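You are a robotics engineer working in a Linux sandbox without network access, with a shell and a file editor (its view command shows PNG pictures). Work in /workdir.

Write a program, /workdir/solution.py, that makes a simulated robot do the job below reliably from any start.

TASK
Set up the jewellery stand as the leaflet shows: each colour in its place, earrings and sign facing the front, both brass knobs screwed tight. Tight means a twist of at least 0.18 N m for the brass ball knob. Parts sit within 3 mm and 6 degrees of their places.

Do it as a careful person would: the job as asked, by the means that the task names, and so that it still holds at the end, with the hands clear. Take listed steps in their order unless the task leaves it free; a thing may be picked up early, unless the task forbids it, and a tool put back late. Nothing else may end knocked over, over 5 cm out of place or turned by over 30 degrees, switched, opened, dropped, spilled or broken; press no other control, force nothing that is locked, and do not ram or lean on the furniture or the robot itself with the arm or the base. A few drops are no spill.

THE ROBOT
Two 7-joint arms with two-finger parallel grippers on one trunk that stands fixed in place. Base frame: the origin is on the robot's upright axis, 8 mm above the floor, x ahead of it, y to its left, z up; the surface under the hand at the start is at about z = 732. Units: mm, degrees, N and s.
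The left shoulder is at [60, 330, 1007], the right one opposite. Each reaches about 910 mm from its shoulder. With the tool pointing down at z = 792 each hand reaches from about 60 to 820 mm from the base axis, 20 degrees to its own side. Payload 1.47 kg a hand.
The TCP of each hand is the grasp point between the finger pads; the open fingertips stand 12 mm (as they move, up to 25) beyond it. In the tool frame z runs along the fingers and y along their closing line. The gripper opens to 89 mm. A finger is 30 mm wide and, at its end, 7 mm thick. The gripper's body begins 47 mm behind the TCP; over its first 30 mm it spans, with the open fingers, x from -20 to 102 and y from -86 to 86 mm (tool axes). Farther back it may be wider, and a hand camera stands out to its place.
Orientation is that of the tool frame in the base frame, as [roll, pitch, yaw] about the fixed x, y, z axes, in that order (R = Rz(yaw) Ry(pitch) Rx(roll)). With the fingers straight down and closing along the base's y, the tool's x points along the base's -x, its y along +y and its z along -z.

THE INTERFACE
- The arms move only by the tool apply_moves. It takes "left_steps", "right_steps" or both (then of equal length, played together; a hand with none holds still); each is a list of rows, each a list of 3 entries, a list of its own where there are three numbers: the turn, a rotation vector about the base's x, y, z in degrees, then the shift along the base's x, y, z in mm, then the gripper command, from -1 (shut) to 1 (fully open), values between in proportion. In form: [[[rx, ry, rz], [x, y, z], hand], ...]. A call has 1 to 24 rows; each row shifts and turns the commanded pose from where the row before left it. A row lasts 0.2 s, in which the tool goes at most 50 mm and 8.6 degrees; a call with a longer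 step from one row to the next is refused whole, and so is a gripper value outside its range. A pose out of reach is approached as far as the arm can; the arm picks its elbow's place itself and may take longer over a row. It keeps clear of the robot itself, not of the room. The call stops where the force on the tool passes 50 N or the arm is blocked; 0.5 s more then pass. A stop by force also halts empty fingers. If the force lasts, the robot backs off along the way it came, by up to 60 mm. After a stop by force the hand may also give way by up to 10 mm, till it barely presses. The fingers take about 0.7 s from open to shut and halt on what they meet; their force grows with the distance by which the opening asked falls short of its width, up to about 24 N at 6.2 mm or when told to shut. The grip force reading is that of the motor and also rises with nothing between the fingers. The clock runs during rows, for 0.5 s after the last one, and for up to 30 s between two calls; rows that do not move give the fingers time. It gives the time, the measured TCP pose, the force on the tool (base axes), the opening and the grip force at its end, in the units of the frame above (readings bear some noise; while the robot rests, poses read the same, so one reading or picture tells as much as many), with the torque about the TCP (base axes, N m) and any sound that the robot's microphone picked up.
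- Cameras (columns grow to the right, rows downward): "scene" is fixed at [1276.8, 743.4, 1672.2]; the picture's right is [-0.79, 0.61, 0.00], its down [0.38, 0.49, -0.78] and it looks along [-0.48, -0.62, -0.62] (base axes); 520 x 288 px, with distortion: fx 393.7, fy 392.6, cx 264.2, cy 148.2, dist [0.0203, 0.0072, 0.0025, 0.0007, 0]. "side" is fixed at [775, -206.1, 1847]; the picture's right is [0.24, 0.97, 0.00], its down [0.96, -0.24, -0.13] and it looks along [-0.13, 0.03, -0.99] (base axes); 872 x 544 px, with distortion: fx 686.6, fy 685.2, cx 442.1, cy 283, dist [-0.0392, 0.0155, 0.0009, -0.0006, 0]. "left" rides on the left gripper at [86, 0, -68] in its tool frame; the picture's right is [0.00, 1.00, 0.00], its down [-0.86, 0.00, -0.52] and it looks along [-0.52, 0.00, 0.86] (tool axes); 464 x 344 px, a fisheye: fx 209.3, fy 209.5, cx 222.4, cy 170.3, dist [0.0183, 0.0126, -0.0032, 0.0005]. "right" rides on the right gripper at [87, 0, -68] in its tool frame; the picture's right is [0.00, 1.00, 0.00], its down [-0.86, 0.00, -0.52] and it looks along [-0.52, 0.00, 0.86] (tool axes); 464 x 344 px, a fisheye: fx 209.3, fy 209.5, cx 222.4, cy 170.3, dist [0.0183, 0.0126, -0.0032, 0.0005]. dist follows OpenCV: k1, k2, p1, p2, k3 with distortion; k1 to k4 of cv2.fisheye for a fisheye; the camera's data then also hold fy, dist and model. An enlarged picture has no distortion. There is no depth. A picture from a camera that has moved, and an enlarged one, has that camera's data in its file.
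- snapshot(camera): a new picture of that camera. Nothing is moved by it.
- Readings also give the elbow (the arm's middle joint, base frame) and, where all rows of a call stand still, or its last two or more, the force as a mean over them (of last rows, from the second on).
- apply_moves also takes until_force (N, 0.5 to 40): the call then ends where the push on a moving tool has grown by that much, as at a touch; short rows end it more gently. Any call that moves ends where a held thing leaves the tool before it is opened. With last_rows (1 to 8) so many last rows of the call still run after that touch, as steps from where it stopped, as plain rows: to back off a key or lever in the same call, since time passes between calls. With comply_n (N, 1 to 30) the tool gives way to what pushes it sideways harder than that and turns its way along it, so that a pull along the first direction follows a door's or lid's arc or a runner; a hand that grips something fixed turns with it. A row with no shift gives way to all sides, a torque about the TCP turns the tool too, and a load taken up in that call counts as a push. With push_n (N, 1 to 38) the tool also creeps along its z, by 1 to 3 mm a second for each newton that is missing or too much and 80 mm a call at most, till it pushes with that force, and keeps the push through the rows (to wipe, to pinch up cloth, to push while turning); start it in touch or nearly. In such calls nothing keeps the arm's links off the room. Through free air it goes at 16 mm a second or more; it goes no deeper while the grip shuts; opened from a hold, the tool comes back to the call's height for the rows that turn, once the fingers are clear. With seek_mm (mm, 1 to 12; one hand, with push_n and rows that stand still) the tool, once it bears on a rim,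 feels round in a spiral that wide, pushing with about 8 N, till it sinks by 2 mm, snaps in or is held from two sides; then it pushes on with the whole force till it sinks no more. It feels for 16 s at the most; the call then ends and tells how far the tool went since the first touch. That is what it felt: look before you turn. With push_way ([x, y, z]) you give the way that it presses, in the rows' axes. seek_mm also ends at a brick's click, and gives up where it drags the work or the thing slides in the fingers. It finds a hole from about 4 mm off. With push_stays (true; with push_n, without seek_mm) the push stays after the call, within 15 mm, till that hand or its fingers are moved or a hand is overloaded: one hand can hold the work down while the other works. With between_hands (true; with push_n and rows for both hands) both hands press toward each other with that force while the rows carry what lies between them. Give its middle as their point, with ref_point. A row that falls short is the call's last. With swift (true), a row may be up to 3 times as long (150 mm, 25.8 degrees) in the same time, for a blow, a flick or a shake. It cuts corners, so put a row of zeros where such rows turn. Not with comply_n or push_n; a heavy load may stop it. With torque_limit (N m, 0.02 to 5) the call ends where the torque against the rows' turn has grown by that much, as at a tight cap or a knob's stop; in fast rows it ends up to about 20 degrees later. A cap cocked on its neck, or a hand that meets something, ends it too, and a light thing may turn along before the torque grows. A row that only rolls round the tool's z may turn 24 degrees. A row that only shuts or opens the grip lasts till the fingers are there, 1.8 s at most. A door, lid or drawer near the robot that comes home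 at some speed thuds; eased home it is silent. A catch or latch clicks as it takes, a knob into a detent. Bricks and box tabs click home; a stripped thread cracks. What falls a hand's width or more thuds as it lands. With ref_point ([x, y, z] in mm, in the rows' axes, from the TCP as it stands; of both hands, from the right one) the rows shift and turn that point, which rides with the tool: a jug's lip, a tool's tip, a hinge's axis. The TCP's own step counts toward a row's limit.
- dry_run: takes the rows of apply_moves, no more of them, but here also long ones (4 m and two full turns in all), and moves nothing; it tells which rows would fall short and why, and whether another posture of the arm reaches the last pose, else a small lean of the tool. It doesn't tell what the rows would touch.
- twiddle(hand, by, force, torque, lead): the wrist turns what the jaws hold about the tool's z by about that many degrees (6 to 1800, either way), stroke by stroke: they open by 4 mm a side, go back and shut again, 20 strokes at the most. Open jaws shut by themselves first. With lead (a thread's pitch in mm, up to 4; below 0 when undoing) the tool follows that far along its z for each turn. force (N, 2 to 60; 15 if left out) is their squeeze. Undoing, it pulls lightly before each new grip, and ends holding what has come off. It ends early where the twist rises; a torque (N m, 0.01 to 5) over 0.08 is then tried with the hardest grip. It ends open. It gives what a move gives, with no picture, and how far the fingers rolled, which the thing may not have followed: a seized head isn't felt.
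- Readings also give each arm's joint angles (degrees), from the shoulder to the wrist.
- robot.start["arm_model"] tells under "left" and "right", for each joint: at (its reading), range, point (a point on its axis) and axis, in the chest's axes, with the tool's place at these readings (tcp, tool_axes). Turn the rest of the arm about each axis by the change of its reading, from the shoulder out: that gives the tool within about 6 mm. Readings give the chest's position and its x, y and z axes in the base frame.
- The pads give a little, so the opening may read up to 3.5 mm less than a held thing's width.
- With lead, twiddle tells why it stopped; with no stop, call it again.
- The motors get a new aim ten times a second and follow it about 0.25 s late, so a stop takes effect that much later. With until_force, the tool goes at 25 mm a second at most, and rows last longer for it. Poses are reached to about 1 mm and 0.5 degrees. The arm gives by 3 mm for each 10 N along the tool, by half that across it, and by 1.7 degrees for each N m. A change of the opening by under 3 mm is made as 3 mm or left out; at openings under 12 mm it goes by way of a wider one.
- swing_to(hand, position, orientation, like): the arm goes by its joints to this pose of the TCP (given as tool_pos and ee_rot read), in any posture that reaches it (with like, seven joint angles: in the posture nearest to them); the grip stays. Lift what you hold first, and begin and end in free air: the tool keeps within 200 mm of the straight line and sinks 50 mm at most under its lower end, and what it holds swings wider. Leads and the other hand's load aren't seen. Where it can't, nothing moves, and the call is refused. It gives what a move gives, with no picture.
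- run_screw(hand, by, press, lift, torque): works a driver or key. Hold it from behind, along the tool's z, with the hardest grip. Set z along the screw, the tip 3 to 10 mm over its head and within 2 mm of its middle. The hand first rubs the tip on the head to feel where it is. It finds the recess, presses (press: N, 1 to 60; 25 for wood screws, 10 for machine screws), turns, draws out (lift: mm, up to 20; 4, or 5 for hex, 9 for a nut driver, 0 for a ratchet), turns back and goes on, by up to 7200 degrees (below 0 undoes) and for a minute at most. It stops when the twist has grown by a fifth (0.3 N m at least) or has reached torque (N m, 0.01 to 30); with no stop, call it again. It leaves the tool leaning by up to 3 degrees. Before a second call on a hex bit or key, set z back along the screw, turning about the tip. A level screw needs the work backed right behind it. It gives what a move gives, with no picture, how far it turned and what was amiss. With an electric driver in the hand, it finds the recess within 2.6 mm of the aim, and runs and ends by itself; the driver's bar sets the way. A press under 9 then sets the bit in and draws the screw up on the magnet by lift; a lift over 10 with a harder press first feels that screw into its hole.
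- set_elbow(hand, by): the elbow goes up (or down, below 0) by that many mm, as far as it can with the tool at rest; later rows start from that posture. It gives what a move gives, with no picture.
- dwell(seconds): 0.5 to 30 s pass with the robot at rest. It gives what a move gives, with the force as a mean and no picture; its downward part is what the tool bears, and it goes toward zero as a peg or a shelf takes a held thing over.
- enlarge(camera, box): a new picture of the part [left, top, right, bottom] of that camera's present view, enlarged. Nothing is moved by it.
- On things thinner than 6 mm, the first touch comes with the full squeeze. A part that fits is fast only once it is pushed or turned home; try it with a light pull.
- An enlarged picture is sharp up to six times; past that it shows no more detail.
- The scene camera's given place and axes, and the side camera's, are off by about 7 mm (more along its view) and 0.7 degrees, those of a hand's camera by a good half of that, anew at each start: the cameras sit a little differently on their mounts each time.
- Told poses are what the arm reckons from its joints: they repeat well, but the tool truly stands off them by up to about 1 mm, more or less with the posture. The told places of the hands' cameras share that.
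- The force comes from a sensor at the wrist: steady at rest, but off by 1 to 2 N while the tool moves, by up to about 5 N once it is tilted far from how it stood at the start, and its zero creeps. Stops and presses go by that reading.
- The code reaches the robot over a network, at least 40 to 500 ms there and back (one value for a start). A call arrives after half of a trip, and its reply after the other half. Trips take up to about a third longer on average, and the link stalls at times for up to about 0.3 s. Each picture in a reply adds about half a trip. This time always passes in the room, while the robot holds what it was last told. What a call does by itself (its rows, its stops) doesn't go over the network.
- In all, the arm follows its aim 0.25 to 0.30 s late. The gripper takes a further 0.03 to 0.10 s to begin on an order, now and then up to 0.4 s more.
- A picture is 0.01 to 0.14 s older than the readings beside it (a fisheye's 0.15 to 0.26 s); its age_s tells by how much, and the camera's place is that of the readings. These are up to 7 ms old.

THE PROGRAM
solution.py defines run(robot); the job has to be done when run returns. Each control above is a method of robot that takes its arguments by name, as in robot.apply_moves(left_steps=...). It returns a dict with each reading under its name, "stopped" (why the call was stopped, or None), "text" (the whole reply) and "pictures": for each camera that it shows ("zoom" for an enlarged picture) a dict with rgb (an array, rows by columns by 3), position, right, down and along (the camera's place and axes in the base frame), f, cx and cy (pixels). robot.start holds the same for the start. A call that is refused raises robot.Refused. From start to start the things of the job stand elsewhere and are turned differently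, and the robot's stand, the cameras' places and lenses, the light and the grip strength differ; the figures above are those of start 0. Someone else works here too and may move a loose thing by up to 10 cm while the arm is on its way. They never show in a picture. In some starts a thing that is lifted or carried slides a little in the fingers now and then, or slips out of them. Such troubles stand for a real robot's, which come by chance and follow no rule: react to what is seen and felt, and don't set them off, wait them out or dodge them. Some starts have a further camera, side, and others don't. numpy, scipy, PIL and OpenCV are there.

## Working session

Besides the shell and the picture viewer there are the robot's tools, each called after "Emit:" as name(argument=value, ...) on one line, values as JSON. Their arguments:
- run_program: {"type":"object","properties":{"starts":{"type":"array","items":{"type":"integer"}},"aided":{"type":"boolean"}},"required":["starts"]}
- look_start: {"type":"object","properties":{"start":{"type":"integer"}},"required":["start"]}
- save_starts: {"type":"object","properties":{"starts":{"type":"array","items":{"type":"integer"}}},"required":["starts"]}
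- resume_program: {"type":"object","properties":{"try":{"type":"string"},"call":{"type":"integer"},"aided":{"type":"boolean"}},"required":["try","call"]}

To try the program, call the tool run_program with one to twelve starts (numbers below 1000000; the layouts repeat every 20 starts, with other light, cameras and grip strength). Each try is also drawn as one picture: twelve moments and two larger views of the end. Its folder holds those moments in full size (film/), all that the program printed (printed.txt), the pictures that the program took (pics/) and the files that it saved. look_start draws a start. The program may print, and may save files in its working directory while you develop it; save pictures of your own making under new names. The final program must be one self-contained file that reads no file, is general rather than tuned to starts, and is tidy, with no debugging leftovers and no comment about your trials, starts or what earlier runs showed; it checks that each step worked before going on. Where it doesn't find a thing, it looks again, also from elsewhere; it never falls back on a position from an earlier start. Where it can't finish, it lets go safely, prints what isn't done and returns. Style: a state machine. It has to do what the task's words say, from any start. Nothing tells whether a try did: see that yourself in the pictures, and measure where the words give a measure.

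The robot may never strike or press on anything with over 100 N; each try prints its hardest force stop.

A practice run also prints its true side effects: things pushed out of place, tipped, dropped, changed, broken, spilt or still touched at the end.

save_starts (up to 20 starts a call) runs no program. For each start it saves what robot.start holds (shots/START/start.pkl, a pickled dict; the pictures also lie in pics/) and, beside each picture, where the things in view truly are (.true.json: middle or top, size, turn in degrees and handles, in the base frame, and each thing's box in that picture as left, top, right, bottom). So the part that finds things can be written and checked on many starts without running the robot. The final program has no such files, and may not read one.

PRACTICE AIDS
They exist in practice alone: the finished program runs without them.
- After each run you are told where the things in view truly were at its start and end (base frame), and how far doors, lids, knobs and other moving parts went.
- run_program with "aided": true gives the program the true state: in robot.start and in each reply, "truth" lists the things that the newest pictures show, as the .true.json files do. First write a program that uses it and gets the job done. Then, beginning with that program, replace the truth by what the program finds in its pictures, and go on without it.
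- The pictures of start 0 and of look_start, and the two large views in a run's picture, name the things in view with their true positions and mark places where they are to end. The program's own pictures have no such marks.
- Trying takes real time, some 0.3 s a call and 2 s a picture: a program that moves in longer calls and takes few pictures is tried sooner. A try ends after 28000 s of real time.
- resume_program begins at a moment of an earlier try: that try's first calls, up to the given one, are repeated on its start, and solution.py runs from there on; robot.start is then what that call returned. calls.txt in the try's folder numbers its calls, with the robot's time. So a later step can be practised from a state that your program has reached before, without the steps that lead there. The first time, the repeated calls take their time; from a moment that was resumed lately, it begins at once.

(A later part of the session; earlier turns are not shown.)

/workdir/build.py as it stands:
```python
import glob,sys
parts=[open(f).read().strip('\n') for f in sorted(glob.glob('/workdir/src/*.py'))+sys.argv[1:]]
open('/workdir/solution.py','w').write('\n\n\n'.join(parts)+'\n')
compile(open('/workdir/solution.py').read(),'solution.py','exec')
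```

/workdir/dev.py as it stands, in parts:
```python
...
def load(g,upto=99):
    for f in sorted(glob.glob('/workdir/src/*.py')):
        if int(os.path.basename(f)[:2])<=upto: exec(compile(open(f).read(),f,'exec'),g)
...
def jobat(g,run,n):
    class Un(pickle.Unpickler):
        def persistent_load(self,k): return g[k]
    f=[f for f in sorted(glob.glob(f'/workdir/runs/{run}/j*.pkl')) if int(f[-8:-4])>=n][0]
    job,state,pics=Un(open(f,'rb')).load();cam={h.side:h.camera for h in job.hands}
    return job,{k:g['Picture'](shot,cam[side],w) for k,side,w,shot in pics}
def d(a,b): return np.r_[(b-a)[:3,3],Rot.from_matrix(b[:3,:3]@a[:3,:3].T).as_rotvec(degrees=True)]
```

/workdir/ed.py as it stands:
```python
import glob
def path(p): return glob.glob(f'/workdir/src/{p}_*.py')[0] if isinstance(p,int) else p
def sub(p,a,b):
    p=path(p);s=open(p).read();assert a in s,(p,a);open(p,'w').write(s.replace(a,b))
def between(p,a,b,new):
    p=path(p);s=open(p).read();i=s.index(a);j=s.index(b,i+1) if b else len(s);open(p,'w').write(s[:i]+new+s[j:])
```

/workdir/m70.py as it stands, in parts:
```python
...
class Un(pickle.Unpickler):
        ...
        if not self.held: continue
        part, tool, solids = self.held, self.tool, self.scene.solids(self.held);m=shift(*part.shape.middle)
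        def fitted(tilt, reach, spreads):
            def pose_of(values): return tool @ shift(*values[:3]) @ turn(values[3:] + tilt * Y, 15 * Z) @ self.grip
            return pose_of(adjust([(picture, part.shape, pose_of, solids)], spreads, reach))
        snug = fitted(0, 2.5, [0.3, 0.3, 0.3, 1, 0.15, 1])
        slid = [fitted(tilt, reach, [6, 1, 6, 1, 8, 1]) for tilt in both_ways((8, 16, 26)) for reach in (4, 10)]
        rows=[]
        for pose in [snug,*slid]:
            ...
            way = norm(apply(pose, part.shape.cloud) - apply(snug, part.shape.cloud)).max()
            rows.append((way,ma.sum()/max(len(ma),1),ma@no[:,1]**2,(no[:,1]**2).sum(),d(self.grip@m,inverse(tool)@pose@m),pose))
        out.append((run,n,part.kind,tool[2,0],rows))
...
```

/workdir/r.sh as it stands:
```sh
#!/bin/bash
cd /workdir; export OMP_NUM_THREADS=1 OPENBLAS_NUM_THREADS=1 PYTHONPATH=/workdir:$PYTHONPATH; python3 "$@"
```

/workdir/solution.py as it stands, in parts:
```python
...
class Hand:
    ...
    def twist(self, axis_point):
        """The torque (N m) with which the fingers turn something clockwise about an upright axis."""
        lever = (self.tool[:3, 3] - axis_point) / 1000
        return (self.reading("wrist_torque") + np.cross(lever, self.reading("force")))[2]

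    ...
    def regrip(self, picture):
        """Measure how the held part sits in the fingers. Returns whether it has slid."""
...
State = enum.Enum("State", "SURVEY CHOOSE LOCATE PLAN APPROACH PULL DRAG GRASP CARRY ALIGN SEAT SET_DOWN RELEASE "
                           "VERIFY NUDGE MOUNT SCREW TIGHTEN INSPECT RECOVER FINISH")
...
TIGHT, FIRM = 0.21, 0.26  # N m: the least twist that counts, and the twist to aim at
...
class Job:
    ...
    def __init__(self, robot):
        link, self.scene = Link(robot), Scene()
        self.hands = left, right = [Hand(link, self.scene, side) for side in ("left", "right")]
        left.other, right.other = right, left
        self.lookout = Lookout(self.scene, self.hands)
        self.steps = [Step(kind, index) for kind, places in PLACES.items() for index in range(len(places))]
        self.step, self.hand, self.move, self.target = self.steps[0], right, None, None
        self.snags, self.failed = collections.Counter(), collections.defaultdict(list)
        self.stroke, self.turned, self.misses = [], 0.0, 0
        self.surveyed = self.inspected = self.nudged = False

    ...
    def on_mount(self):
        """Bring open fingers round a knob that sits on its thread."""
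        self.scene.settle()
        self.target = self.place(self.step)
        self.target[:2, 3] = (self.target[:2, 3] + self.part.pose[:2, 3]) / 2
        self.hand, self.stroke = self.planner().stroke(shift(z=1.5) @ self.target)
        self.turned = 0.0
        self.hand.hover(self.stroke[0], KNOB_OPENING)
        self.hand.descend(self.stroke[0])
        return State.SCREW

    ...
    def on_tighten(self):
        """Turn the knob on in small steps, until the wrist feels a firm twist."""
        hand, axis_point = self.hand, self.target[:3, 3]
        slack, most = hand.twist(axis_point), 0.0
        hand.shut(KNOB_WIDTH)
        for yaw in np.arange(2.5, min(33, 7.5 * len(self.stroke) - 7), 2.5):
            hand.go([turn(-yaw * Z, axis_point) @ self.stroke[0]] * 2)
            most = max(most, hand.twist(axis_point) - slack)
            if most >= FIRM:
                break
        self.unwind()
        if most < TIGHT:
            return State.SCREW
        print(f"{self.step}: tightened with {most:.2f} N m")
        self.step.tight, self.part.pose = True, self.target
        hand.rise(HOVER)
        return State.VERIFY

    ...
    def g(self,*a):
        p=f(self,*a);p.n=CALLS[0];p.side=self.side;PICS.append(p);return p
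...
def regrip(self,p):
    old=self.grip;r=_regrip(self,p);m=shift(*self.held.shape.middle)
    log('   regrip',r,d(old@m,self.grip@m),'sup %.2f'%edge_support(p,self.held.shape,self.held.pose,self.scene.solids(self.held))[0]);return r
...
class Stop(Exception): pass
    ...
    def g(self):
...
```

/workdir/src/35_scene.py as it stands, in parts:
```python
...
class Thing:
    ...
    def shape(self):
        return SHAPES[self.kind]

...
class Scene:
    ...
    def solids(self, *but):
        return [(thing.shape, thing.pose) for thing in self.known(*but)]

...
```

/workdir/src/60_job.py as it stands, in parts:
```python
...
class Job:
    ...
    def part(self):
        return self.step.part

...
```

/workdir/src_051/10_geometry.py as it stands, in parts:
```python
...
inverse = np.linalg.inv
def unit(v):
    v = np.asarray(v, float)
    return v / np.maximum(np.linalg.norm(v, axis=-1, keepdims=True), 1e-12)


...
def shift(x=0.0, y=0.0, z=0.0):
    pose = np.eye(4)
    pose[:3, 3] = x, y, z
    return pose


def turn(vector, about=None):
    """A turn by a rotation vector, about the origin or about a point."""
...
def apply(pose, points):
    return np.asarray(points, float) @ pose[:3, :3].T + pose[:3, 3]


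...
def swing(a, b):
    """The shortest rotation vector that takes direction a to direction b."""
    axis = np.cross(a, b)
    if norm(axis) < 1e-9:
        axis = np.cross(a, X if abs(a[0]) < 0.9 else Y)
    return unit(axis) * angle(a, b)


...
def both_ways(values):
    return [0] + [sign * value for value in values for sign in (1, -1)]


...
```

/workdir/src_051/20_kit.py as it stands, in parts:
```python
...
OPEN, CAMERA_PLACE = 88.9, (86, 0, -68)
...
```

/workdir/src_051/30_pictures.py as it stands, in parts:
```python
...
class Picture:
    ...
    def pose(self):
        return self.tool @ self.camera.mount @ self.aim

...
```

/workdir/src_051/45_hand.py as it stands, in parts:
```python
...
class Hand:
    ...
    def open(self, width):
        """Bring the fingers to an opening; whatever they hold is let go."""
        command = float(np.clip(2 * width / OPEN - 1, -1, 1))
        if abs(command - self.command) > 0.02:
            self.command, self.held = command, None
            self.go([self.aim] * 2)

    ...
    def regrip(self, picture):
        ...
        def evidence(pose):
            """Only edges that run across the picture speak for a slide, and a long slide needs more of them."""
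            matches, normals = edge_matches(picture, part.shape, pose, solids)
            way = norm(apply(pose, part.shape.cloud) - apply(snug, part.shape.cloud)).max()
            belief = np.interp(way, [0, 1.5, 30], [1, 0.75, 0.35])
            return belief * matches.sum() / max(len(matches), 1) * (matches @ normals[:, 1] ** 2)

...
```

View /workdir/v/a.png

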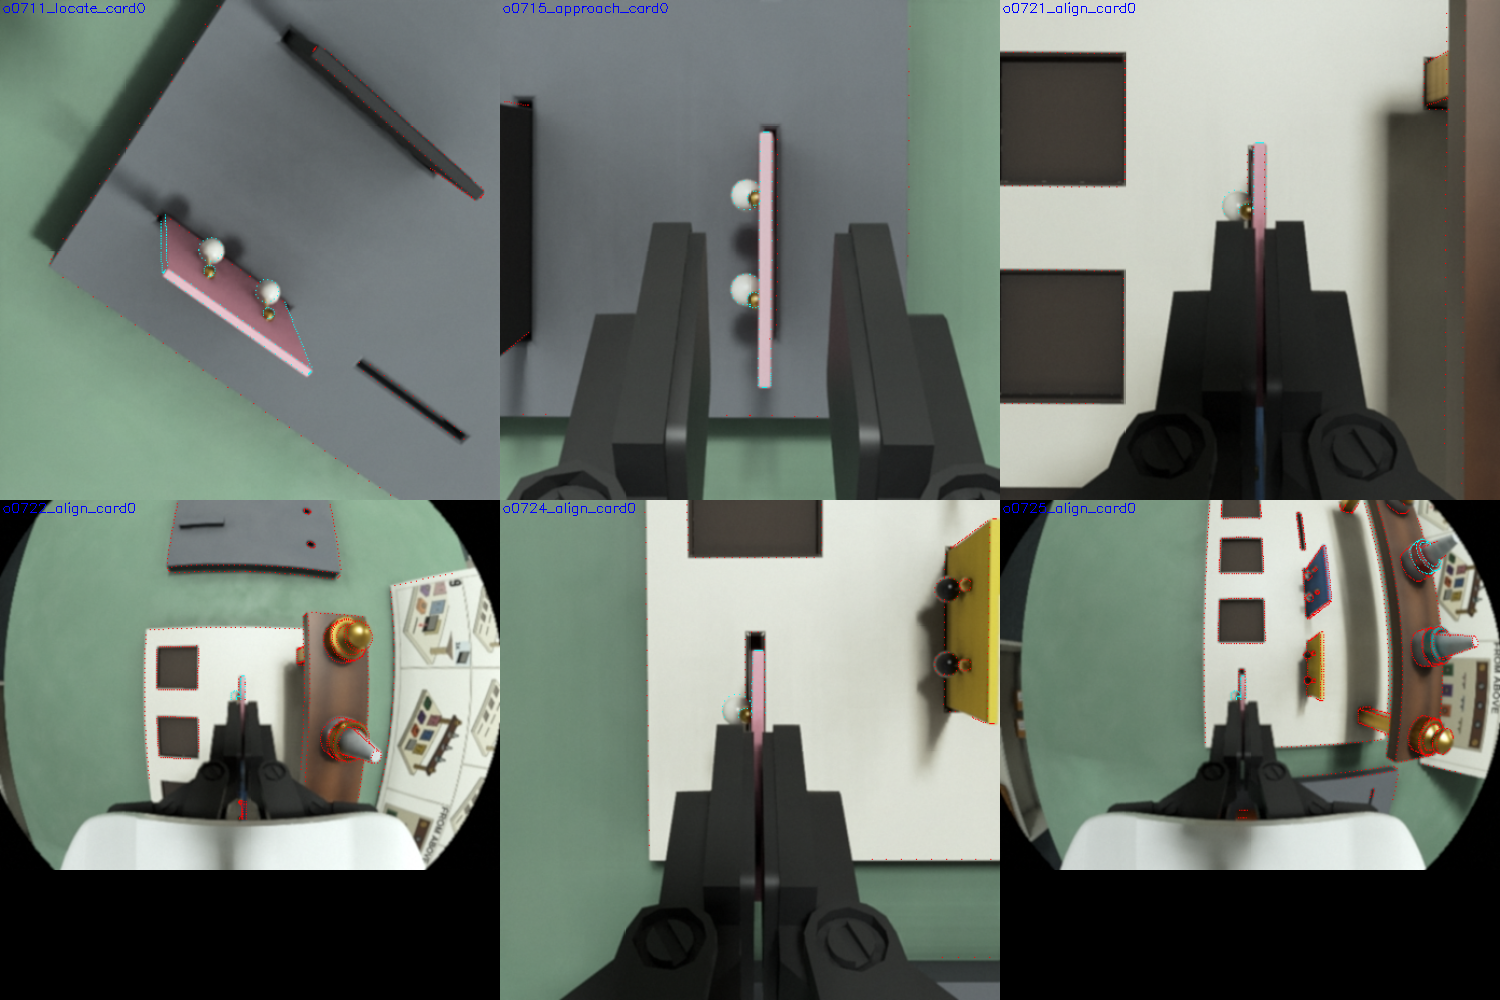

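```bash
cd /workdir && python3 - <<'E'
s=open('m70.py').read()
s=s.replace("        def fitted(tilt","        view=turn(swing(Z,unit(apply(self.grip,part.shape.middle)-CAMERA_PLACE)))\n        def fitted(tilt")
s=s.replace("shift(*values[:3])","shift(*apply(view,values[:3]))")
s=s.replace("        rows=[]\n","        slid+=[fitted(tilt, 4, [6, 1, .3, 1, 8, 1]) for tilt in both_ways((8, 16, 26))]\n        rows=[]\n")
s=s.replace("inverse(tool)@pose@m),pose))","inverse(tool)@pose@m),(pose@m-snug@m)[2,3]))")
open('m70.py','w').write(s)
E
(timeout 570 ./r.sh m70.py /tmp/a.pkl '057*' '052*' '050_start9[2-5]' > o0.txt 2>&1 &); time timeout 570 ./r.sh m70.py /tmp/b.pkl '058*' '050_start9[6-9]' > o1.txt 2>&1; sleep 15; tail -n 2 o0.txt o1.txt
cat > m71.py <<'E'
from dev import *
out=pickle.load(open('/tmp/a.pkl','rb'))+pickle.load(open('/tmp/b.pkl','rb'))
def pick(rows,p): return int(np.argmax([np.interp(r[0],[0,1.5,30],[1,.75,.35])*r[1]*r[2]*(np.interp(r[5],[1.5,6],[1,.5]) if p==2 else 1) for r in (rows if p else rows[:15])]))
print(len(out))
for run,n,kind,cx,rows in out:
    ks=[pick(rows,p) for p in(0,1,2)]
    if max(np.abs(rows[k][4]-rows[ks[0]][4]).max() for k in ks)>1.5:
        print(run,n,kind,'%.2f'%cx)
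        for k in dict.fromkeys([0]+ks): r=rows[k];print('    ',[p for p in range(3) if ks[p]==k],k,'way %.1f mean %.2f across %.1f/%.1f'%r[:4],np.round(r[4],1),'up %.1f'%r[5])
E
./r.sh m71.py
```

```text
==> o0.txt <==
270

==> o1.txt <==
268
538
050_start92 123 post 0.12
     [] 0 way 0.0 mean 0.74 across 10.6/26.0 [ 0.1  0.5  0.2 -0.4  0.1  0.2] up 0.0
     [0] 6 way 2.4 mean 0.77 across 14.2/29.6 [-1.1  0.5  2.2 -0.4  0.3  0. ] up -2.1
     [1, 2] 15 way 0.7 mean 0.76 across 16.4/29.6 [ 0.3  0.5  0.6 -0.4 -0.2  0.2] up -0.4
050_start95 85 post -0.00
     [] 0 way 0.0 mean 0.70 across 10.0/20.2 [-0.1 -0.2  0.2 -0.3 -0.1  0. ] up 0.0
     [0] 6 way 4.6 mean 0.79 across 12.9/20.3 [-2.9 -0.1  3.1 -0.5  0.6 -0.4] up -3.0
     [1, 2] 15 way 0.6 mean 0.74 across 14.2/20.2 [-0.2 -0.2  0.1 -0.3 -0.6 -0.1] up 0.1
050_start95 630 card 0.34
     [] 0 way 0.0 mean 0.67 across 16.3/40.9 [ 0.  -0.3  0.   0.2 -0.  -0.2] up 0.0
     [0, 1] 1 way 5.6 mean 0.76 across 29.4/39.6 [ 2.5 -0.3 -4.5  0.2  0.8 -0.2] up 5.1
     [2] 15 way 1.4 mean 0.69 across 23.3/40.2 [ 0.7 -0.3 -0.1  0.2  0.9 -0.2] up 0.3
057_start311 842 sign 0.33
     [] 0 way 0.0 mean 0.46 across 13.5/33.0 [-0.5  0.4 -0.4 -0.3  0.   1. ] up 0.0
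     [0, 1] 3 way 7.8 mean 0.76 across 21.1/29.1 [ 3.7  1.1 -3.  -0.9  4.2 -0.2] up 3.8
     [2] 1 way 3.1 mean 0.71 across 15.4/29.0 [ 1.   1.1 -1.3 -0.9  1.8 -0.1] up 1.4
057_start311 866 sign 0.30
     [] 0 way 0.0 mean 0.52 across 7.0/24.0 [ 0.2 -0.6  0.2  1.4 -0.  -0.1] up 0.0
     [0, 1] 4 way 14.3 mean 0.64 across 24.1/24.3 [  6.9   1.2 -10.4  -1.5   2.1  -0.6] up 11.9
     [2] 18 way 9.4 mean 0.49 across 23.3/30.0 [ 0.9  1.5 -2.5 -1.8  9.2 -1.4] up 2.6
057_start311 945 sign 0.32
     [] 0 way 0.0 mean 0.56 across 8.4/32.0 [-0.2  1.  -0.2 -0.9 -0.   0.5] up 0.0
     [0, 1] 6 way 12.7 mean 0.79 across 24.7/29.0 [ 8.8  1.1 -6.4 -0.6 -2.6 -0.1] up 8.7
     [2] 16 way 9.0 mean 0.67 across 15.0/27.1 [ 1.4  1.1 -1.5 -0.6 10.2 -0.1] up 1.7
057_start313 109 post 0.12
     [] 0 way 0.0 mean 0.74 across 11.2/25.0 [-0.2 -0.   0.   0.1 -0.1 -0.1] up 0.0
     [0] 6 way 2.2 mean 0.76 across 15.0/27.6 [-1.3  0.   1.9  0.1 -0.2 -0.2] up -2.0
     [1, 2] 15 way 1.0 mean 0.76 across 15.7/25.9 [ 0.1 -0.1  0.3  0.1 -0.7 -0.1] up -0.3
058_start326 721 card 0.52
     [2] 0 way 0.0 mean 0.84 across 15.4/19.0 [-0.1  0.1 -0.1 -0.1  0.  -0.2] up 0.0
     [0, 1] 4 way 9.5 mean 0.87 across 26.1/30.4 [ 4.9  0.2 -6.9 -0.   1.9 -0.4] up 8.5
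058_start326 763 card 0.52
     [2] 0 way 0.0 mean 0.84 across 14.8/19.1 [-0.3 -0.  -0.1  0.1 -0.  -0.2] up 0.0
     [0, 1] 4 way 7.9 mean 0.85 across 26.9/30.4 [ 3.9 -0.  -5.5  0.1  2.  -0.2] up 6.8
058_start326 805 card 0.52
     [2] 0 way 0.0 mean 0.79 across 15.2/19.6 [-0.1  0.6  0.  -0.8  0.  -0.1] up 0.0
     [0, 1] 2 way 8.1 mean 0.88 across 28.0/31.0 [ 4.2  0.4 -5.7 -0.1  1.8  0.2] up 7.1
058_start326 851 card 0.52
     [2] 0 way 0.0 mean 0.80 across 15.2/19.6 [ 0.2  0.1  0.  -0.   0.   0.7] up 0.0
     [0, 1] 4 way 10.3 mean 0.88 across 27.0/30.4 [ 5.6  0.3 -7.4  0.3  2.1  0. ] up 9.2
058_start326 893 card 0.52
     [2] 0 way 0.0 mean 0.84 across 15.2/19.1 [-0.4  0.2 -0.2 -0.2 -0.  -0.4] up 0.0
     [0, 1] 4 way 8.8 mean 0.89 across 27.4/30.0 [ 4.3  0.1 -6.5 -0.3  1.8  0.1] up 7.8
058_start326 941 card 0.52
     [2] 0 way 0.0 mean 0.85 across 15.0/19.1 [ 0.3  0.1  0.2 -0.2  0.   0. ] up 0.0
     [0, 1] 4 way 6.2 mean 0.86 across 26.9/30.4 [ 3.7  0.1 -3.9 -0.2  1.7 -0. ] up 5.2
058_start326 1012 card 0.52
     [2] 0 way 0.0 mean 0.84 across 15.4/19.0 [-0.1  0.3 -0.1 -0.2 -0.   0.2] up 0.0
     [0, 1] 8 way 8.5 mean 0.88 across 26.0/30.0 [ 4.4  0.4 -6.1  0.   1.8 -0.3] up 7.5
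058_start327 100 post -0.29
     [] 0 way 0.0 mean 0.66 across 11.2/20.2 [-0.1  0.1 -0.1  0.1 -0.   0.4] up 0.0
     [0] 6 way 5.3 mean 0.76 across 17.1/20.3 [-3.   0.3  3.   0.1  1.2  0. ] up -2.1
     [1, 2] 15 way 1.2 mean 0.77 across 18.0/20.1 [-0.5  0.3 -0.1  0.2 -0.8 -0.1] up 0.1
058_start331 65 post 0.30
     [] 0 way 0.0 mean 0.65 across 13.0/27.8 [ 0.1  0.1  0.2 -0.   0.1  0.2] up 0.0
     [0] 2 way 2.5 mean 0.73 across 19.8/27.8 [-1.1  0.1  2.3  0.   0.1 -0.1] up -2.4
     [1, 2] 15 way 0.7 mean 0.71 across 18.1/27.8 [ 0.3  0.1  0.6 -0.  -0.3 -0. ] up -0.3
real	2m41.212s
user	2m32.035s
sys	0m0.938s
```

```bash
cd /workdir && cat > /tmp/e.py <<'E'
from ed import *
sub(45,"""self.scene.solids(self.held)

        def fitted""","""self.scene.solids(self.held)
        line_of_sight = turn(swing(Z, unit(apply(self.grip, part.shape.middle) - CAMERA_PLACE)))

        def fitted""")
sub(45,"""                return tool @ shift(*values[:3]) @ turn(values[3:] + tilt * Y, 15 * Z) @ self.grip
""","""                slide = shift(*apply(line_of_sight, values[:3])) @ turn(values[3:] + tilt * Y, 15 * Z)
                return tool @ slide @ self.grip
""")
sub(45,'''speak for a slide, and a long slide needs more of them."""''','''speak for a slide; a long or upward one needs more of them."""''')
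sub(45,"""            belief = np.interp(way, [0, 1.5, 30], [1, 0.75, 0.35])
""","""            rise = (apply(pose, part.shape.middle) - apply(snug, part.shape.middle))[2]
            belief = np.interp(way, [0, 1.5, 30], [1, 0.75, 0.35]) * np.interp(rise, [1.5, 6], [1, 0.5])
""")
sub(45,"""        slid = [fitted(tilt, reach, [6, 1, 6, 1, 8, 1]) for tilt in both_ways((8, 16, 26)) for reach in (4, 10)]
""","""        slid = [fitted(tilt, reach, [6, 1, depth, 1, 8, 1])
                for tilt in both_ways((8, 16, 26)) for reach, depth in ((4, 0.3), (4, 6), (10, 6))]
""")
E
PYTHONPATH=. python3 /tmp/e.py; awk '/locate_knob1/{f=1} /locate_cone/{if(f)exit} f' runs/058_start331/log.txt | grep -v "fit \|force on the tool changed" | cut -c1-150 | head -70
```

```text
389 locate_knob1 gold knob [ 605.9 -479.8  776.8] tilt 0 [ -0.1   0.1 -13.6] 4s
389 plan_knob1 right cost 0.0 GRASP goal lean 0/0 tilt 0 41 41 0s
396 grasp_knob1 SETBACK the gold knob has slipped out of the fingers
   call 397 apply_moves stopped in row 4 (right hand): the held thing left the tool; the commanded pose is now the measured one []
397 recover_knob1 SETBACK the right arm was stopped: stopped in row 4 (right hand): the held thing left the tool; the commanded pose is now the measur
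397 recover_knob1 0s
402 locate_knob1 gold knob [ 605.4 -480.   776.8] tilt 0 [-1.2  0.5 -0.1] 4s
402 plan_knob1 right cost 0.0 GRASP goal lean 0/0 tilt 0 41 41 0s
409 grasp_knob1 24.8 27.6 [-0.6 -0.4 -0.6] 0s
   call 410 apply_moves stopped in row 8 (right hand): the held thing left the tool; the commanded pose is now the measured one []
410 carry_knob1 SETBACK the gold knob has slipped out of the fingers
410 recover_knob1 0s
419 locate_knob1 gold knob [ 660.6 -347.3  776.8] tilt 0 [ -7.5 -46.1  15.9] 8s
419 plan_knob1 right cost 0.0 GRASP goal lean 0/0 tilt 0 41 41 1s
426 grasp_knob1 25.6 27.3 [-0.7 -0.4 -0.8] 0s
   regrip False [-0.3  0.2  0.4  0.   0.   0. ] sup 0.81
   press [ 1.5 -0.1 -5.6] [-1.3 -0.1  6. ]
431 seat_knob1 RELEASE [ 1.4 -0.1  5.4  0.1 -0.4 -0.1] [-1.3 -0.1  6. ] 0s
434 verify_knob1 False [ 0.3 -0.1  6. ] [   0.2    0.4 -150. ] lean 0.6 [('pink', 1), ('blue', 1), ('yell', 1)] 0s
438 mount_knob1 right 15 lean 0 2s
   call 452 apply_moves stopped in row 4 (right hand): the torque grew by the amount asked; the commanded pose is now the measured one []
470 tighten_knob1 SCREW 1062.5000000000005 0s
   call 488 apply_moves stopped in row 3 (right hand): the torque grew by the amount asked; the commanded pose is now the measured one []
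506 tighten_knob1 VERIFY 2405.0000000000014 0s
507 verify_knob1 True [-0.6 -0.3 -0.2] [-0.3 -0.   0. ] lean -1.4 [('pink', 1), ('blue', 1), ('yell', 1)] 0s
```

```bash
cd /workdir && awk '/locate_sign/{f=1} /inspect/{if(f)exit} f' runs/058_start330/log.txt | grep -v "fit \|force on the tool changed\|press" | cut -c1-130 | head -50; grep "tighten\|mount" runs/058_start327/log.txt
```

```text
591 locate_sign0 black sign [609.3 377.  779.7] tilt 1 [0.2 0.1 0. ] 2s
591 plan_sign0 left cost 1.0 GRASP goal lean 6/7 tilt 0 74 74 0s
598 grasp_sign0 58.1 28.0 [ 0.4  0.3 -0.5] 0s
   call 599 apply_moves stopped in row 12 (left hand): the held thing left the tool; the commanded pose is now the measured one []
599 carry_sign0 SETBACK the black sign has slipped out of the fingers
600 recover_sign0 0s
613 locate_sign0 black sign [765.4 164.3 760. ] tilt 94 [ 37.2 101.6 -11. ] 60s
613 plan_sign0 left cost 21.0 GRASP [615.6 336.7 766.2] lean 9/25 tilt 90 68 68 3s
624 grasp_sign0 52.0 27.5 [ 0.5 -0.2 -0.6] 0s
   regrip False [-1.7 -0.   0.6  0.5  2.   0.5] sup 0.90
629 set_down_sign0 0s
636 locate_sign0 black sign [614.6 362.7 766.2] tilt 90 [ 2.2  0.2 -0. ] 7s
636 plan_sign0 left cost 26.5 GRASP [607.4 378.2 753.7] lean 61/29 tilt 0 74 74 1s
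646 grasp_sign0 58.1 28.0 [ 0.3 -0.2 -0.4] 0s
   call 647 apply_moves stopped in row 6 (left hand): the held thing left the tool; the commanded pose is now the measured one []
647 carry_sign0 SETBACK the black sign has slipped out of the fingers
647 recover_sign0 0s
652 locate_sign0 black sign [601.4 375.1 766.2] tilt 90 [-17.7  28.6  -9.5] 6s
652 plan_sign0 left cost 33.9 GRASP [607.4 378.2 753.7] lean 31/59 tilt 0 74 74 1s
661 grasp_sign0 58.1 27.2 [0.8 0.1 0. ] 0s
   regrip False [-0.8  0.   0.2 -0.1  0.3  0. ] sup 0.96
667 seat_sign0 RELEASE [ 0.6 -0.4 -1.   0.1 -1.   0.1] [-0.3 -0.1  6.8] 0s
674 locate_sign0 black sign [607.7 377.4 779.7] tilt 1 [-2.2 -0.6  0. ] 2s
674 plan_sign0 SETBACK the black sign is taking many moves
674 recover_sign0 0s
678 locate_sign0 black sign [608.2 377.2 779.7] tilt 1 [1.3 0.  0. ] 2s
678 plan_sign0 left cost 1.0 GRASP goal lean 8/7 tilt 0 74 74 0s
685 grasp_sign0 58.1 28.0 [ 0.4 -0.2 -0.6] 0s
   regrip False [ 0.3 -0.2 -0.   0.2  0.2  0.1] sup 0.71
690 seat_sign0 RELEASE [ 0.4 -0.2 -0.4  0.3  0.2  0.1] [ 0.3 -0.7  5.2] 0s
693 verify_sign0 True [-2.8 -0.1 -1.3] [ 0.1 -4.5 -0.1] lean -6.0 [('pink', 6), ('blue', 6), ('yell', 6)] 1s
169 mount_knob1 left 15 lean 0 3s
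   call 187 apply_moves stopped in row 15 (left hand): the torque grew by the amount asked; the commanded pose is now the measured one []
205 tighten_knob1 SCREW 1612.4999999999982 0s
   call 211 apply_moves stopped in row 15 (left hand): the torque grew by the amount asked; the commanded pose is now the measured one []
230 tighten_knob1 VERIFY 2272.4999999999973 0s
279 mount_knob0 right 15 lean 0 2s
   call 285 apply_moves stopped in row 3 (right hand): the torque grew by the amount asked; the commanded pose is now the measured one []
303 tighten_knob0 SCREW 390.00000000000006 0s
   call 325 apply_moves stopped in row 13 (right hand): the torque grew by the amount asked; the commanded pose is now the measured one []
339 tighten_knob0 VERIFY 2282.5000000000005 0s
```

```bash
cd /workdir && cat > /tmp/e.py <<'E'
from ed import *
sub(60,"""        self.stroke, self.turned, self.misses = [], 0.0, 0
""","""        self.stroke, self.turned, self.last_twist, self.misses = [], 0.0, 0.0, 0
""")
sub(60,"""        self.turned = 0.0
""","""        self.turned = self.last_twist = 0.0
""")
sub(60,'''until the wrist feels a firm twist."""''','''until the wrist feels a firm twist, or a tight one in two grips running."""''')
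sub(60,"""        if most < TIGHT:
            return State.SCREW
""","""        earlier, self.last_twist = self.last_twist, most
        if most < FIRM and min(most, earlier) < TIGHT:
            return State.SCREW if most < TIGHT else State.TIGHTEN
""")
E
PYTHONPATH=. python3 /tmp/e.py; python3 build.py; awk 'length>120' solution.py; python3 -m pyflakes solution.py 2>&1 | head; ./r.sh -c "import solution" ; cp solution.py final_059.py; rm -rf src_059; cp -r src src_059
cat > m73.py <<'E'
from dev import *
load(globals())
for run,n in [('058_start326',721),('050_start97',65),('057_start312',189)]:
    js=sorted(int(f[-8:-4]) for f in glob.glob(f'runs/{run}/j*.pkl'))
    job,_=jobat(globals(),run,max(j for j in js if j<n));_,pics=jobat(globals(),run,n);h=job.hand;g=h.grip;m=shift(*h.held.shape.middle);print(run,h.regrip(pics[n]),d(g@m,h.grip@m))
E
./r.sh m73.py; sed -n 1,30p solution.py; wc -l solution.py
```

```text
python3.13: No module named pyflakes
058_start326 False [-0.09  0.12 -0.06 -0.09  0.   -0.16]
050_start97 True [-1.9  -0.23  6.27  0.39 -0.42 -0.09]
057_start312 True [-3.19 -0.04  2.86 -0.01  3.23 -0.06]
"""Sets up the jewellery stand as its leaflet shows.

Things are found by fitting their shapes to the pictures of the hand cameras. A state machine (Job) then fills the
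stand's places in order: posts, bridge, knobs, cones, rings, earring cards, pads and sign. It looks at each part before
and after moving it, and goes on from a fresh look whenever a step has not worked out.
"""

import collections
import copy
import enum
import functools
import itertools
from dataclasses import dataclass, field

import cv2
import numpy as np
from scipy.optimize import minimize
from scipy.spatial import ConvexHull
from scipy.spatial.transform import Rotation

# ---------------------------------------------------------------------------
# Geometry. Poses are 4 x 4 matrices; lengths are in mm, angles in degrees.
# ---------------------------------------------------------------------------

X, Y, Z = np.eye(3)
inverse = np.linalg.inv


def unit(v):
    v = np.asarray(v, float)
2664 solution.py
```

Emit:
run_program(starts=[335,336,337,338,339,346])

```text
start 335: the program ran to its end; ended at 1939 s after 811 calls; force stops 0; side effects: none; picture: runs/059_start335/film.png
truly, at the start (base frame, mm): cream display plinth middle [700.0, 42.0, 750.0], turned 96.0 degrees; square brass post middle [710.0, -400.0, 797.0], turned 96.0 degrees; square brass post middle [704.0, -340.0, 797.0], turned 96.0 degrees; walnut bridge middle [827.0, -273.0, 768.0], turned 96.0 degrees; grey ring cone middle [612.0, -223.0, 748.0], turned 111.0 degrees; wide gold ring middle [647.0, 337.0, 758.0], turned 99.0 degrees; pink earring card middle [564.0, 462.0, 775.0], turned 99.0 degrees; green brooch pad middle [713.0, 396.0, 766.0], turned 99.0 degrees; grey ring cone middle [620.0, -368.0, 748.0], turned 105.0 degrees; wide red ring middle [619.0, 394.0, 758.0], turned 12.0 degrees; blue earring card middle [591.0, 288.0, 775.0], turned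 99.0 degrees; purple brooch pad middle [740.0, 464.0, 766.0], turned 118.0 degrees; grey ring cone middle [606.0, -187.0, 749.0], turned 140.0 degrees; wide teal ring middle [655.0, 286.0, 758.0], turned 99.0 degrees; yellow earring card middle [578.0, 375.0, 775.0], turned 99.0 degrees; orange brooch pad middle [726.0, 312.0, 766.0], turned 99.0 degrees
truly, at the end (base frame, mm): cream display plinth middle [700.0, 42.0, 750.0], turned 96.0 degrees; square brass post middle [621.0, 156.0, 803.0], turned 94.0 degrees; square brass post middle [648.0, -87.0, 803.0], turned 94.0 degrees; walnut bridge middle [635.0, 35.0, 840.0], turned 96.0 degrees; grey ring cone middle [629.0, 97.0, 864.0], turned -41.0 degrees; wide gold ring middle [643.0, -27.0, 861.0], turned 86.0 degrees; pink earring card middle [708.0, -33.0, 781.0], turned 96.0 degrees; green brooch pad middle [771.0, -61.0, 768.0], turned -174.0 degrees; grey ring cone middle [636.0, 35.0, 864.0], turned -19.0 degrees; wide red ring middle [635.0, 35.0, 861.0], turned -32.0 degrees; blue earring card middle [700.0, 42.0, 781.0], turned 96.0 degrees; purple brooch pad middle [763.0, 9.0, 768.0], turned 96.0 degrees; grey ring cone middle [643.0, -27.0, 864.0], turned -71.0 degrees; wide teal ring middle [629.0, 96.0, 861.0], turned 82.0 degrees; yellow earring card middle [692.0, 116.0, 781.0], turned 96.0 degrees; orange brooch pad middle [757.0, 78.0, 768.0], turned 96.0 degrees
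knob 2: tightened with 0.27 N m
knob 1: tightened with 0.35 N m
cone 3: no grip takes the grey cone to its place for now
The stand is set up.

start 336: the program ran to its end; ended at 1686 s after 694 calls; force stops 0; side effects: none; picture: runs/059_start336/film.png
truly, at the start (base frame, mm): cream display plinth middle [677.0, 51.0, 756.0], turned 88.0 degrees; square brass post middle [603.0, -408.0, 802.0], turned 91.0 degrees; square brass post middle [603.0, -348.0, 802.0], turned 91.0 degrees; walnut bridge middle [731.0, -292.0, 774.0], turned 91.0 degrees; grey ring cone middle [524.0, -408.0, 770.0], turned 157.0 degrees; wide gold ring middle [660.0, 334.0, 764.0], turned 88.0 degrees; pink earring card middle [602.0, 472.0, 781.0], turned 88.0 degrees; green brooch pad middle [742.0, 390.0, 771.0], turned 110.0 degrees; grey ring cone middle [529.0, -335.0, 770.0], turned 103.0 degrees; wide red ring middle [662.0, 386.0, 764.0], turned 88.0 degrees; blue earring card middle [596.0, 296.0, 781.0], turned 88.0 degrees; purple brooch pad middle [739.0, 464.0, 771.0], turned 88.0 degrees; grey ring cone middle [585.0, -113.0, 763.0], turned -19.0 degrees; wide teal ring middle [658.0, 282.0, 764.0], turned 88.0 degrees; yellow earring card middle [599.0, 384.0, 781.0], turned 88.0 degrees; orange brooch pad middle [732.0, 294.0, 771.0], turned 88.0 degrees
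truly, at the end (base frame, mm): cream display plinth middle [677.0, 51.0, 756.0], turned 88.0 degrees; square brass post middle [616.0, 176.0, 808.0], turned 86.0 degrees; square brass post middle [606.0, -68.0, 808.0], turned 85.0 degrees; walnut bridge middle [611.0, 54.0, 846.0], turned 87.0 degrees; grey ring cone middle [613.0, 116.0, 869.0], turned 175.0 degrees; wide gold ring middle [608.0, -9.0, 867.0], turned 58.0 degrees; pink earring card middle [674.0, -23.0, 787.0], turned 88.0 degrees; green brooch pad middle [733.0, -61.0, 773.0], turned 178.0 degrees; grey ring cone middle [611.0, 54.0, 869.0], turned 130.0 degrees; wide red ring middle [611.0, 53.0, 867.0], turned 66.0 degrees; blue earring card middle [677.0, 51.0, 787.0], turned 88.0 degrees; purple brooch pad middle [735.0, 9.0, 773.0], turned 88.0 degrees; grey ring cone middle [608.0, -8.0, 869.0], turned 33.0 degrees; wide teal ring middle [614.0, 116.0, 867.0], turned 73.0 degrees; yellow earring card middle [680.0, 125.0, 787.0], turned 88.0 degrees; orange brooch pad middle [738.0, 79.0, 773.0], turned 88.0 degrees
knob 2: tightened with 0.27 N m
knob 1: tightened with 0.31 N m
The stand is set up.

start 337: the program ran to its end; ended at 2008 s after 859 calls; force stops 0; side effects: none; picture: runs/059_start337/film.png
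truly, at the start (base frame, mm): cream display plinth middle [715.0, 22.0, 751.0], turned 101.0 degrees; square brass post middle [755.0, -428.0, 798.0], turned 104.0 degrees; square brass post middle [741.0, -370.0, 798.0], turned 104.0 degrees; walnut bridge middle [853.0, -285.0, 769.0], turned 104.0 degrees; grey ring cone middle [650.0, -310.0, 766.0], turned -160.0 degrees; wide gold ring middle [636.0, 294.0, 760.0], turned 101.0 degrees; pink earring card middle [549.0, 416.0, 776.0], turned 101.0 degrees; green brooch pad middle [700.0, 355.0, 767.0], turned 101.0 degrees; grey ring cone middle [710.0, -502.0, 766.0], turned 48.0 degrees; wide red ring middle [613.0, 338.0, 760.0], turned -39.0 degrees; blue earring card middle [581.0, 243.0, 776.0], turned 101.0 degrees; purple brooch pad middle [684.0, 439.0, 767.0], turned 101.0 degrees; grey ring cone middle [662.0, -376.0, 766.0], turned -59.0 degrees; wide teal ring middle [645.0, 243.0, 760.0], turned 101.0 degrees; yellow earring card middle [565.0, 330.0, 776.0], turned 101.0 degrees; orange brooch pad middle [715.0, 272.0, 767.0], turned 101.0 degrees
truly, at the end (base frame, mm): cream display plinth middle [715.0, 22.0, 751.0], turned 101.0 degrees; square brass post middle [628.0, 130.0, 804.0], turned 99.0 degrees; square brass post middle [673.0, -110.0, 804.0], turned -172.0 degrees; walnut bridge middle [651.0, 11.0, 841.0], turned 101.0 degrees; grey ring cone middle [640.0, 72.0, 865.0], turned 6.0 degrees; wide gold ring middle [663.0, -51.0, 862.0], turned 86.0 degrees; pink earring card middle [729.0, -51.0, 782.0], turned 101.0 degrees; green brooch pad middle [795.0, -75.0, 769.0], turned 100.0 degrees; grey ring cone middle [663.0, -50.0, 865.0], turned 66.0 degrees; wide red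 ring middle [651.0, 10.0, 862.0], turned -56.0 degrees; blue earring card middle [715.0, 22.0, 782.0], turned 101.0 degrees; purple brooch pad middle [782.0, -6.0, 769.0], turned -169.0 degrees; grey ring cone middle [651.0, 11.0, 865.0], turned -29.0 degrees; wide teal ring middle [640.0, 71.0, 862.0], turned 88.0 degrees; yellow earring card middle [702.0, 96.0, 782.0], turned 101.0 degrees; orange brooch pad middle [769.0, 63.0, 769.0], turned 101.0 degrees
post 1: the gold post has slipped out of the fingers
post 1: the gold post does not go into its place
bridge 1: the walnut bridge is taking many moves
knob 2: tightened with 0.37 N m
knob 1: tightened with 0.36 N m
The stand is set up.

start 338: the program ran to its end; ended at 2229 s after 938 calls; force stops 0; side effects: none; picture: runs/059_start338/film.png
truly, at the start (base frame, mm): cream display plinth middle [694.0, -108.0, 748.0], turned 86.0 degrees; square brass post middle [578.0, -561.0, 795.0], turned 86.0 degrees; square brass post middle [582.0, -501.0, 795.0], turned 86.0 degrees; walnut bridge middle [715.0, -456.0, 766.0], turned 86.0 degrees; grey ring cone middle [586.0, -278.0, 763.0], turned 94.0 degrees; wide gold ring middle [687.0, 175.0, 756.0], turned 86.0 degrees; pink earring card middle [635.0, 315.0, 773.0], turned 86.0 degrees; green brooch pad middle [764.0, 217.0, 764.0], turned 86.0 degrees; grey ring cone middle [591.0, -387.0, 770.0], turned 86.0 degrees; wide red ring middle [691.0, 227.0, 756.0], turned 86.0 degrees; blue earring card middle [621.0, 140.0, 773.0], turned 86.0 degrees; purple brooch pad middle [771.0, 302.0, 764.0], turned 86.0 degrees; grey ring cone middle [529.0, -566.0, 763.0], turned -164.0 degrees; wide teal ring middle [683.0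, 123.0, 756.0], turned 86.0 degrees; yellow earring card middle [628.0, 227.0, 773.0], turned 86.0 degrees; orange brooch pad middle [758.0, 132.0, 764.0], turned 86.0 degrees
truly, at the end (base frame, mm): cream display plinth middle [694.0, -108.0, 748.0], turned 86.0 degrees; square brass post middle [637.0, 18.0, 801.0], turned 83.0 degrees; square brass post middle [619.0, -225.0, 801.0], turned 83.0 degrees; walnut bridge middle [629.0, -104.0, 838.0], turned 86.0 degrees; grey ring cone middle [624.0, -166.0, 862.0], turned -159.0 degrees; wide gold ring middle [624.0, -166.0, 859.0], turned 92.0 degrees; pink earring card middle [688.0, -183.0, 779.0], turned 86.0 degrees; green brooch pad middle [746.0, -222.0, 766.0], turned 86.0 degrees; grey ring cone middle [634.0, -42.0, 862.0], turned 116.0 degrees; wide red ring middle [630.0, -104.0, 859.0], turned 62.0 degrees; blue earring card middle [694.0, -109.0, 779.0], turned 86.0 degrees; purple brooch pad middle [750.0, -153.0, 766.0], turned 86.0 degrees; grey ring cone middle [629.0, -104.0, 862.0], turned -134.0 degrees; wide teal ring middle [634.0, -42.0, 859.0], turned 69.0 degrees; yellow earring card middle [699.0, -34.0, 779.0], turned 86.0 degrees; orange brooch pad middle [755.0, -83.0, 766.0], turned 85.0 degrees
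knob 2: tightened with 0.33 N m
knob 1: tightened with 0.39 N m
The stand is set up.

start 339: the program ran to its end; ended at 1954 s after 839 calls; force stops 0; side effects: none; picture: runs/059_start339/film.png
truly, at the start (base frame, mm): cream display plinth middle [678.0, -31.0, 749.0], turned 90.0 degrees; square brass post middle [682.0, -496.0, 795.0], turned 95.0 degrees; square brass post middle [676.0, -436.0, 795.0], turned 95.0 degrees; walnut bridge middle [800.0, -370.0, 767.0], turned 95.0 degrees; grey ring cone middle [579.0, -310.0, 747.0], turned 119.0 degrees; wide gold ring middle [684.0, 254.0, 757.0], turned 90.0 degrees; pink earring card middle [621.0, 390.0, 774.0], turned 90.0 degrees; green brooch pad middle [758.0, 303.0, 764.0], turned 90.0 degrees; grey ring cone middle [590.0, -357.0, 747.0], turned 97.0 degrees; wide red ring middle [665.0, 320.0, 757.0], turned 77.0 degrees; blue earring card middle [622.0, 214.0, 774.0], turned 90.0 degrees; purple brooch pad middle [758.0, 388.0, 764.0], turned 90.0 degrees; grey ring cone middle [585.0, -230.0, 763.0], turned 150.0 degrees; wide teal ring middle [685.0, 202.0, 757.0], turned 90.0 degrees; yellow earring card middle [621.0, 302.0, 774.0], turned 90.0 degrees; orange brooch pad middle [759.0, 218.0, 764.0], turned 90.0 degrees
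truly, at the end (base frame, mm): cream display plinth middle [678.0, -31.0, 749.0], turned 90.0 degrees; square brass post middle [612.0, 91.0, 801.0], turned 88.0 degrees; square brass post middle [612.0, -153.0, 801.0], turned 88.0 degrees; walnut bridge middle [613.0, -30.0, 839.0], turned 90.0 degrees; grey ring cone middle [613.0, -92.0, 862.0], turned -22.0 degrees; wide gold ring middle [614.0, -93.0, 860.0], turned 51.0 degrees; pink earring card middle [678.0, -106.0, 780.0], turned 90.0 degrees; green brooch pad middle [739.0, -141.0, 766.0], turned 90.0 degrees; grey ring cone middle [613.0, -30.0, 862.0], turned 29.0 degrees; wide red ring middle [614.0, -31.0, 860.0], turned 44.0 degrees; blue earring card middle [678.0, -31.0, 780.0], turned 90.0 degrees; purple brooch pad middle [738.0, -71.0, 766.0], turned 90.0 degrees; grey ring cone middle [613.0, 32.0, 862.0], turned 152.0 degrees; wide teal ring middle [613.0, 31.0, 860.0], turned 89.0 degrees; yellow earring card middle [678.0, 44.0, 780.0], turned 90.0 degrees; orange brooch pad middle [738.0, -1.0, 766.0], turned 90.0 degrees
knob 2: the gold knob is no longer where it was
knob 2: tightened with 0.29 N m
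knob 1: tightened with 0.32 N m
The stand is set up.

start 346: the program ran to its end; ended at 2765 s after 1236 calls; force stops 0; side effects: none; picture: runs/059_start346/film.png
truly, at the start (base frame, mm): cream display plinth middle [744.0, 31.0, 753.0], turned 99.0 degrees; square brass post middle [735.0, -466.0, 799.0], turned 98.0 degrees; square brass post middle [726.0, -407.0, 799.0], turned 98.0 degrees; walnut bridge middle [846.0, -334.0, 771.0], turned 98.0 degrees; grey ring cone middle [637.0, -392.0, 751.0], turned -61.0 degrees; wide gold ring middle [670.0, 305.0, 761.0], turned 99.0 degrees; pink earring card middle [586.0, 429.0, 778.0], turned 99.0 degrees; green brooch pad middle [735.0, 364.0, 768.0], turned 99.0 degrees; grey ring cone middle [699.0, -155.0, 751.0], turned 62.0 degrees; wide red ring middle [662.0, 356.0, 761.0], turned 99.0 degrees; blue earring card middle [615.0, 255.0, 778.0], turned 99.0 degrees; purple brooch pad middle [758.0, 436.0, 768.0], turned 16.0 degrees; grey ring cone middle [610.0, -274.0, 751.0], turned -83.0 degrees; wide teal ring middle [674.0, 207.0, 752.0], turned 37.0 degrees; yellow earring card middle [600.0, 342.0, 778.0], turned 99.0 degrees; orange brooch pad middle [749.0, 280.0, 768.0], turned 99.0 degrees
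truly, at the end (base frame, mm): cream display plinth middle [741.0, 28.0, 753.0], turned 101.0 degrees; square brass post middle [654.0, 135.0, 805.0], turned 100.0 degrees; square brass post middle [699.0, -104.0, 806.0], turned 101.0 degrees; walnut bridge middle [676.0, 16.0, 843.0], turned 101.0 degrees; grey ring cone middle [689.0, -45.0, 866.0], turned 141.0 degrees; wide gold ring middle [689.0, -46.0, 864.0], turned 107.0 degrees; pink earring card middle [755.0, -47.0, 784.0], turned 101.0 degrees; green brooch pad middle [821.0, -70.0, 770.0], turned 100.0 degrees; grey ring cone middle [665.0, 77.0, 866.0], turned -38.0 degrees; wide red ring middle [677.0, 15.0, 864.0], turned 62.0 degrees; blue earring card middle [741.0, 27.0, 784.0], turned 101.0 degrees; purple brooch pad middle [808.0, -1.0, 770.0], turned 101.0 degrees; grey ring cone middle [676.0, 15.0, 866.0], turned -161.0 degrees; wide teal ring middle [666.0, 77.0, 864.0], turned 107.0 degrees; yellow earring card middle [728.0, 101.0, 784.0], turned 101.0 degrees; orange brooch pad middle [795.0, 68.0, 770.0], turned 100.0 degrees
knob 2: tightened with 0.29 N m
knob 1: the gold knob does not go into its place
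knob 1: the gold knob does not go into its place
knob 1: tightened with 0.22 N m
card 2: the blue card has slipped out of the fingers
The stand is set up.
```

```bash
cd /workdir; cat fin.py chk.py; python3 fin.py 059; ls v/fin*
```

```text
import sys,glob,cv2,numpy as np,os
rows=[]
for run in sorted(glob.glob(f'runs/{sys.argv[1]}_*'),key=lambda r:int(r.split('start')[1])):
    fs=sorted(glob.glob(run+'/pics/*.png'),key=lambda f:int(os.path.basename(f).split('_')[0]))
    ims=[cv2.resize(cv2.imread(f),(330,330),interpolation=cv2.INTER_AREA) for f in (fs[-10],fs[-9],fs[-2],fs[-1])]
    e=cv2.imread(sorted(glob.glob(run+'/film/*.png'))[-1]);ims.append(cv2.resize(e,(int(330*e.shape[1]/e.shape[0]),330)))
    r=np.hstack(ims)[:,:1900];r=np.pad(r,((0,0),(0,1900-r.shape[1]),(0,0)));cv2.putText(r,run.split('start')[1],(3,22),0,.8,(0,0,255),2);rows.append(r)
for i in range(0,len(rows),3): cv2.imwrite(f'v/fin{i//3}.png',np.vstack(rows[i:i+3]))
import numpy as np,sys
np.set_printoptions(precision=1,suppress=True,linewidth=200)
N=['post','post','bridge']+['cone','ring','card','pad']*3
P={'post':[(-66,-122),(-66,122)],'bridge':[(-66,0)],'cone':[(-66,y) for y in(-62,0,62)],'card':[(-4*0,y) for y in(-75,0,75)],'pad':[(60,y) for y in(-110,-40,30)]};P['ring']=P['cone']
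for l in sys.stdin:
    if not l.strip(): continue
    v=[float(x) for x in l.split()];s,p,a=v[0],np.array(v[1:3]),v[3];q=np.reshape(v[4:],(-1,2))-p
    def offs(a):
        r=np.radians(a-90);loc=q@np.array([[np.cos(r),-np.sin(r)],[np.sin(r),np.cos(r)]])
        return np.array([min((x-np.array(c) for c in (P[n] if n in('post','bridge','cone') else [P[n][(i-3)//4]])),key=np.linalg.norm) for i,(n,x) in enumerate(zip(N,loc))])
    o=offs(a);d=np.linalg.norm(o,axis=1);cones=q[[3,7,11]]
    print(int(s),{n:round(float(max(x for m,x in zip(N,d) if m==n)),1) for n in P},'ring-cone',round(max(np.linalg.norm(cones-r,axis=1).min() for r in q[[4,8,12]]),1),'bridge',o[2])
v/fin0.png
v/fin1.png
```

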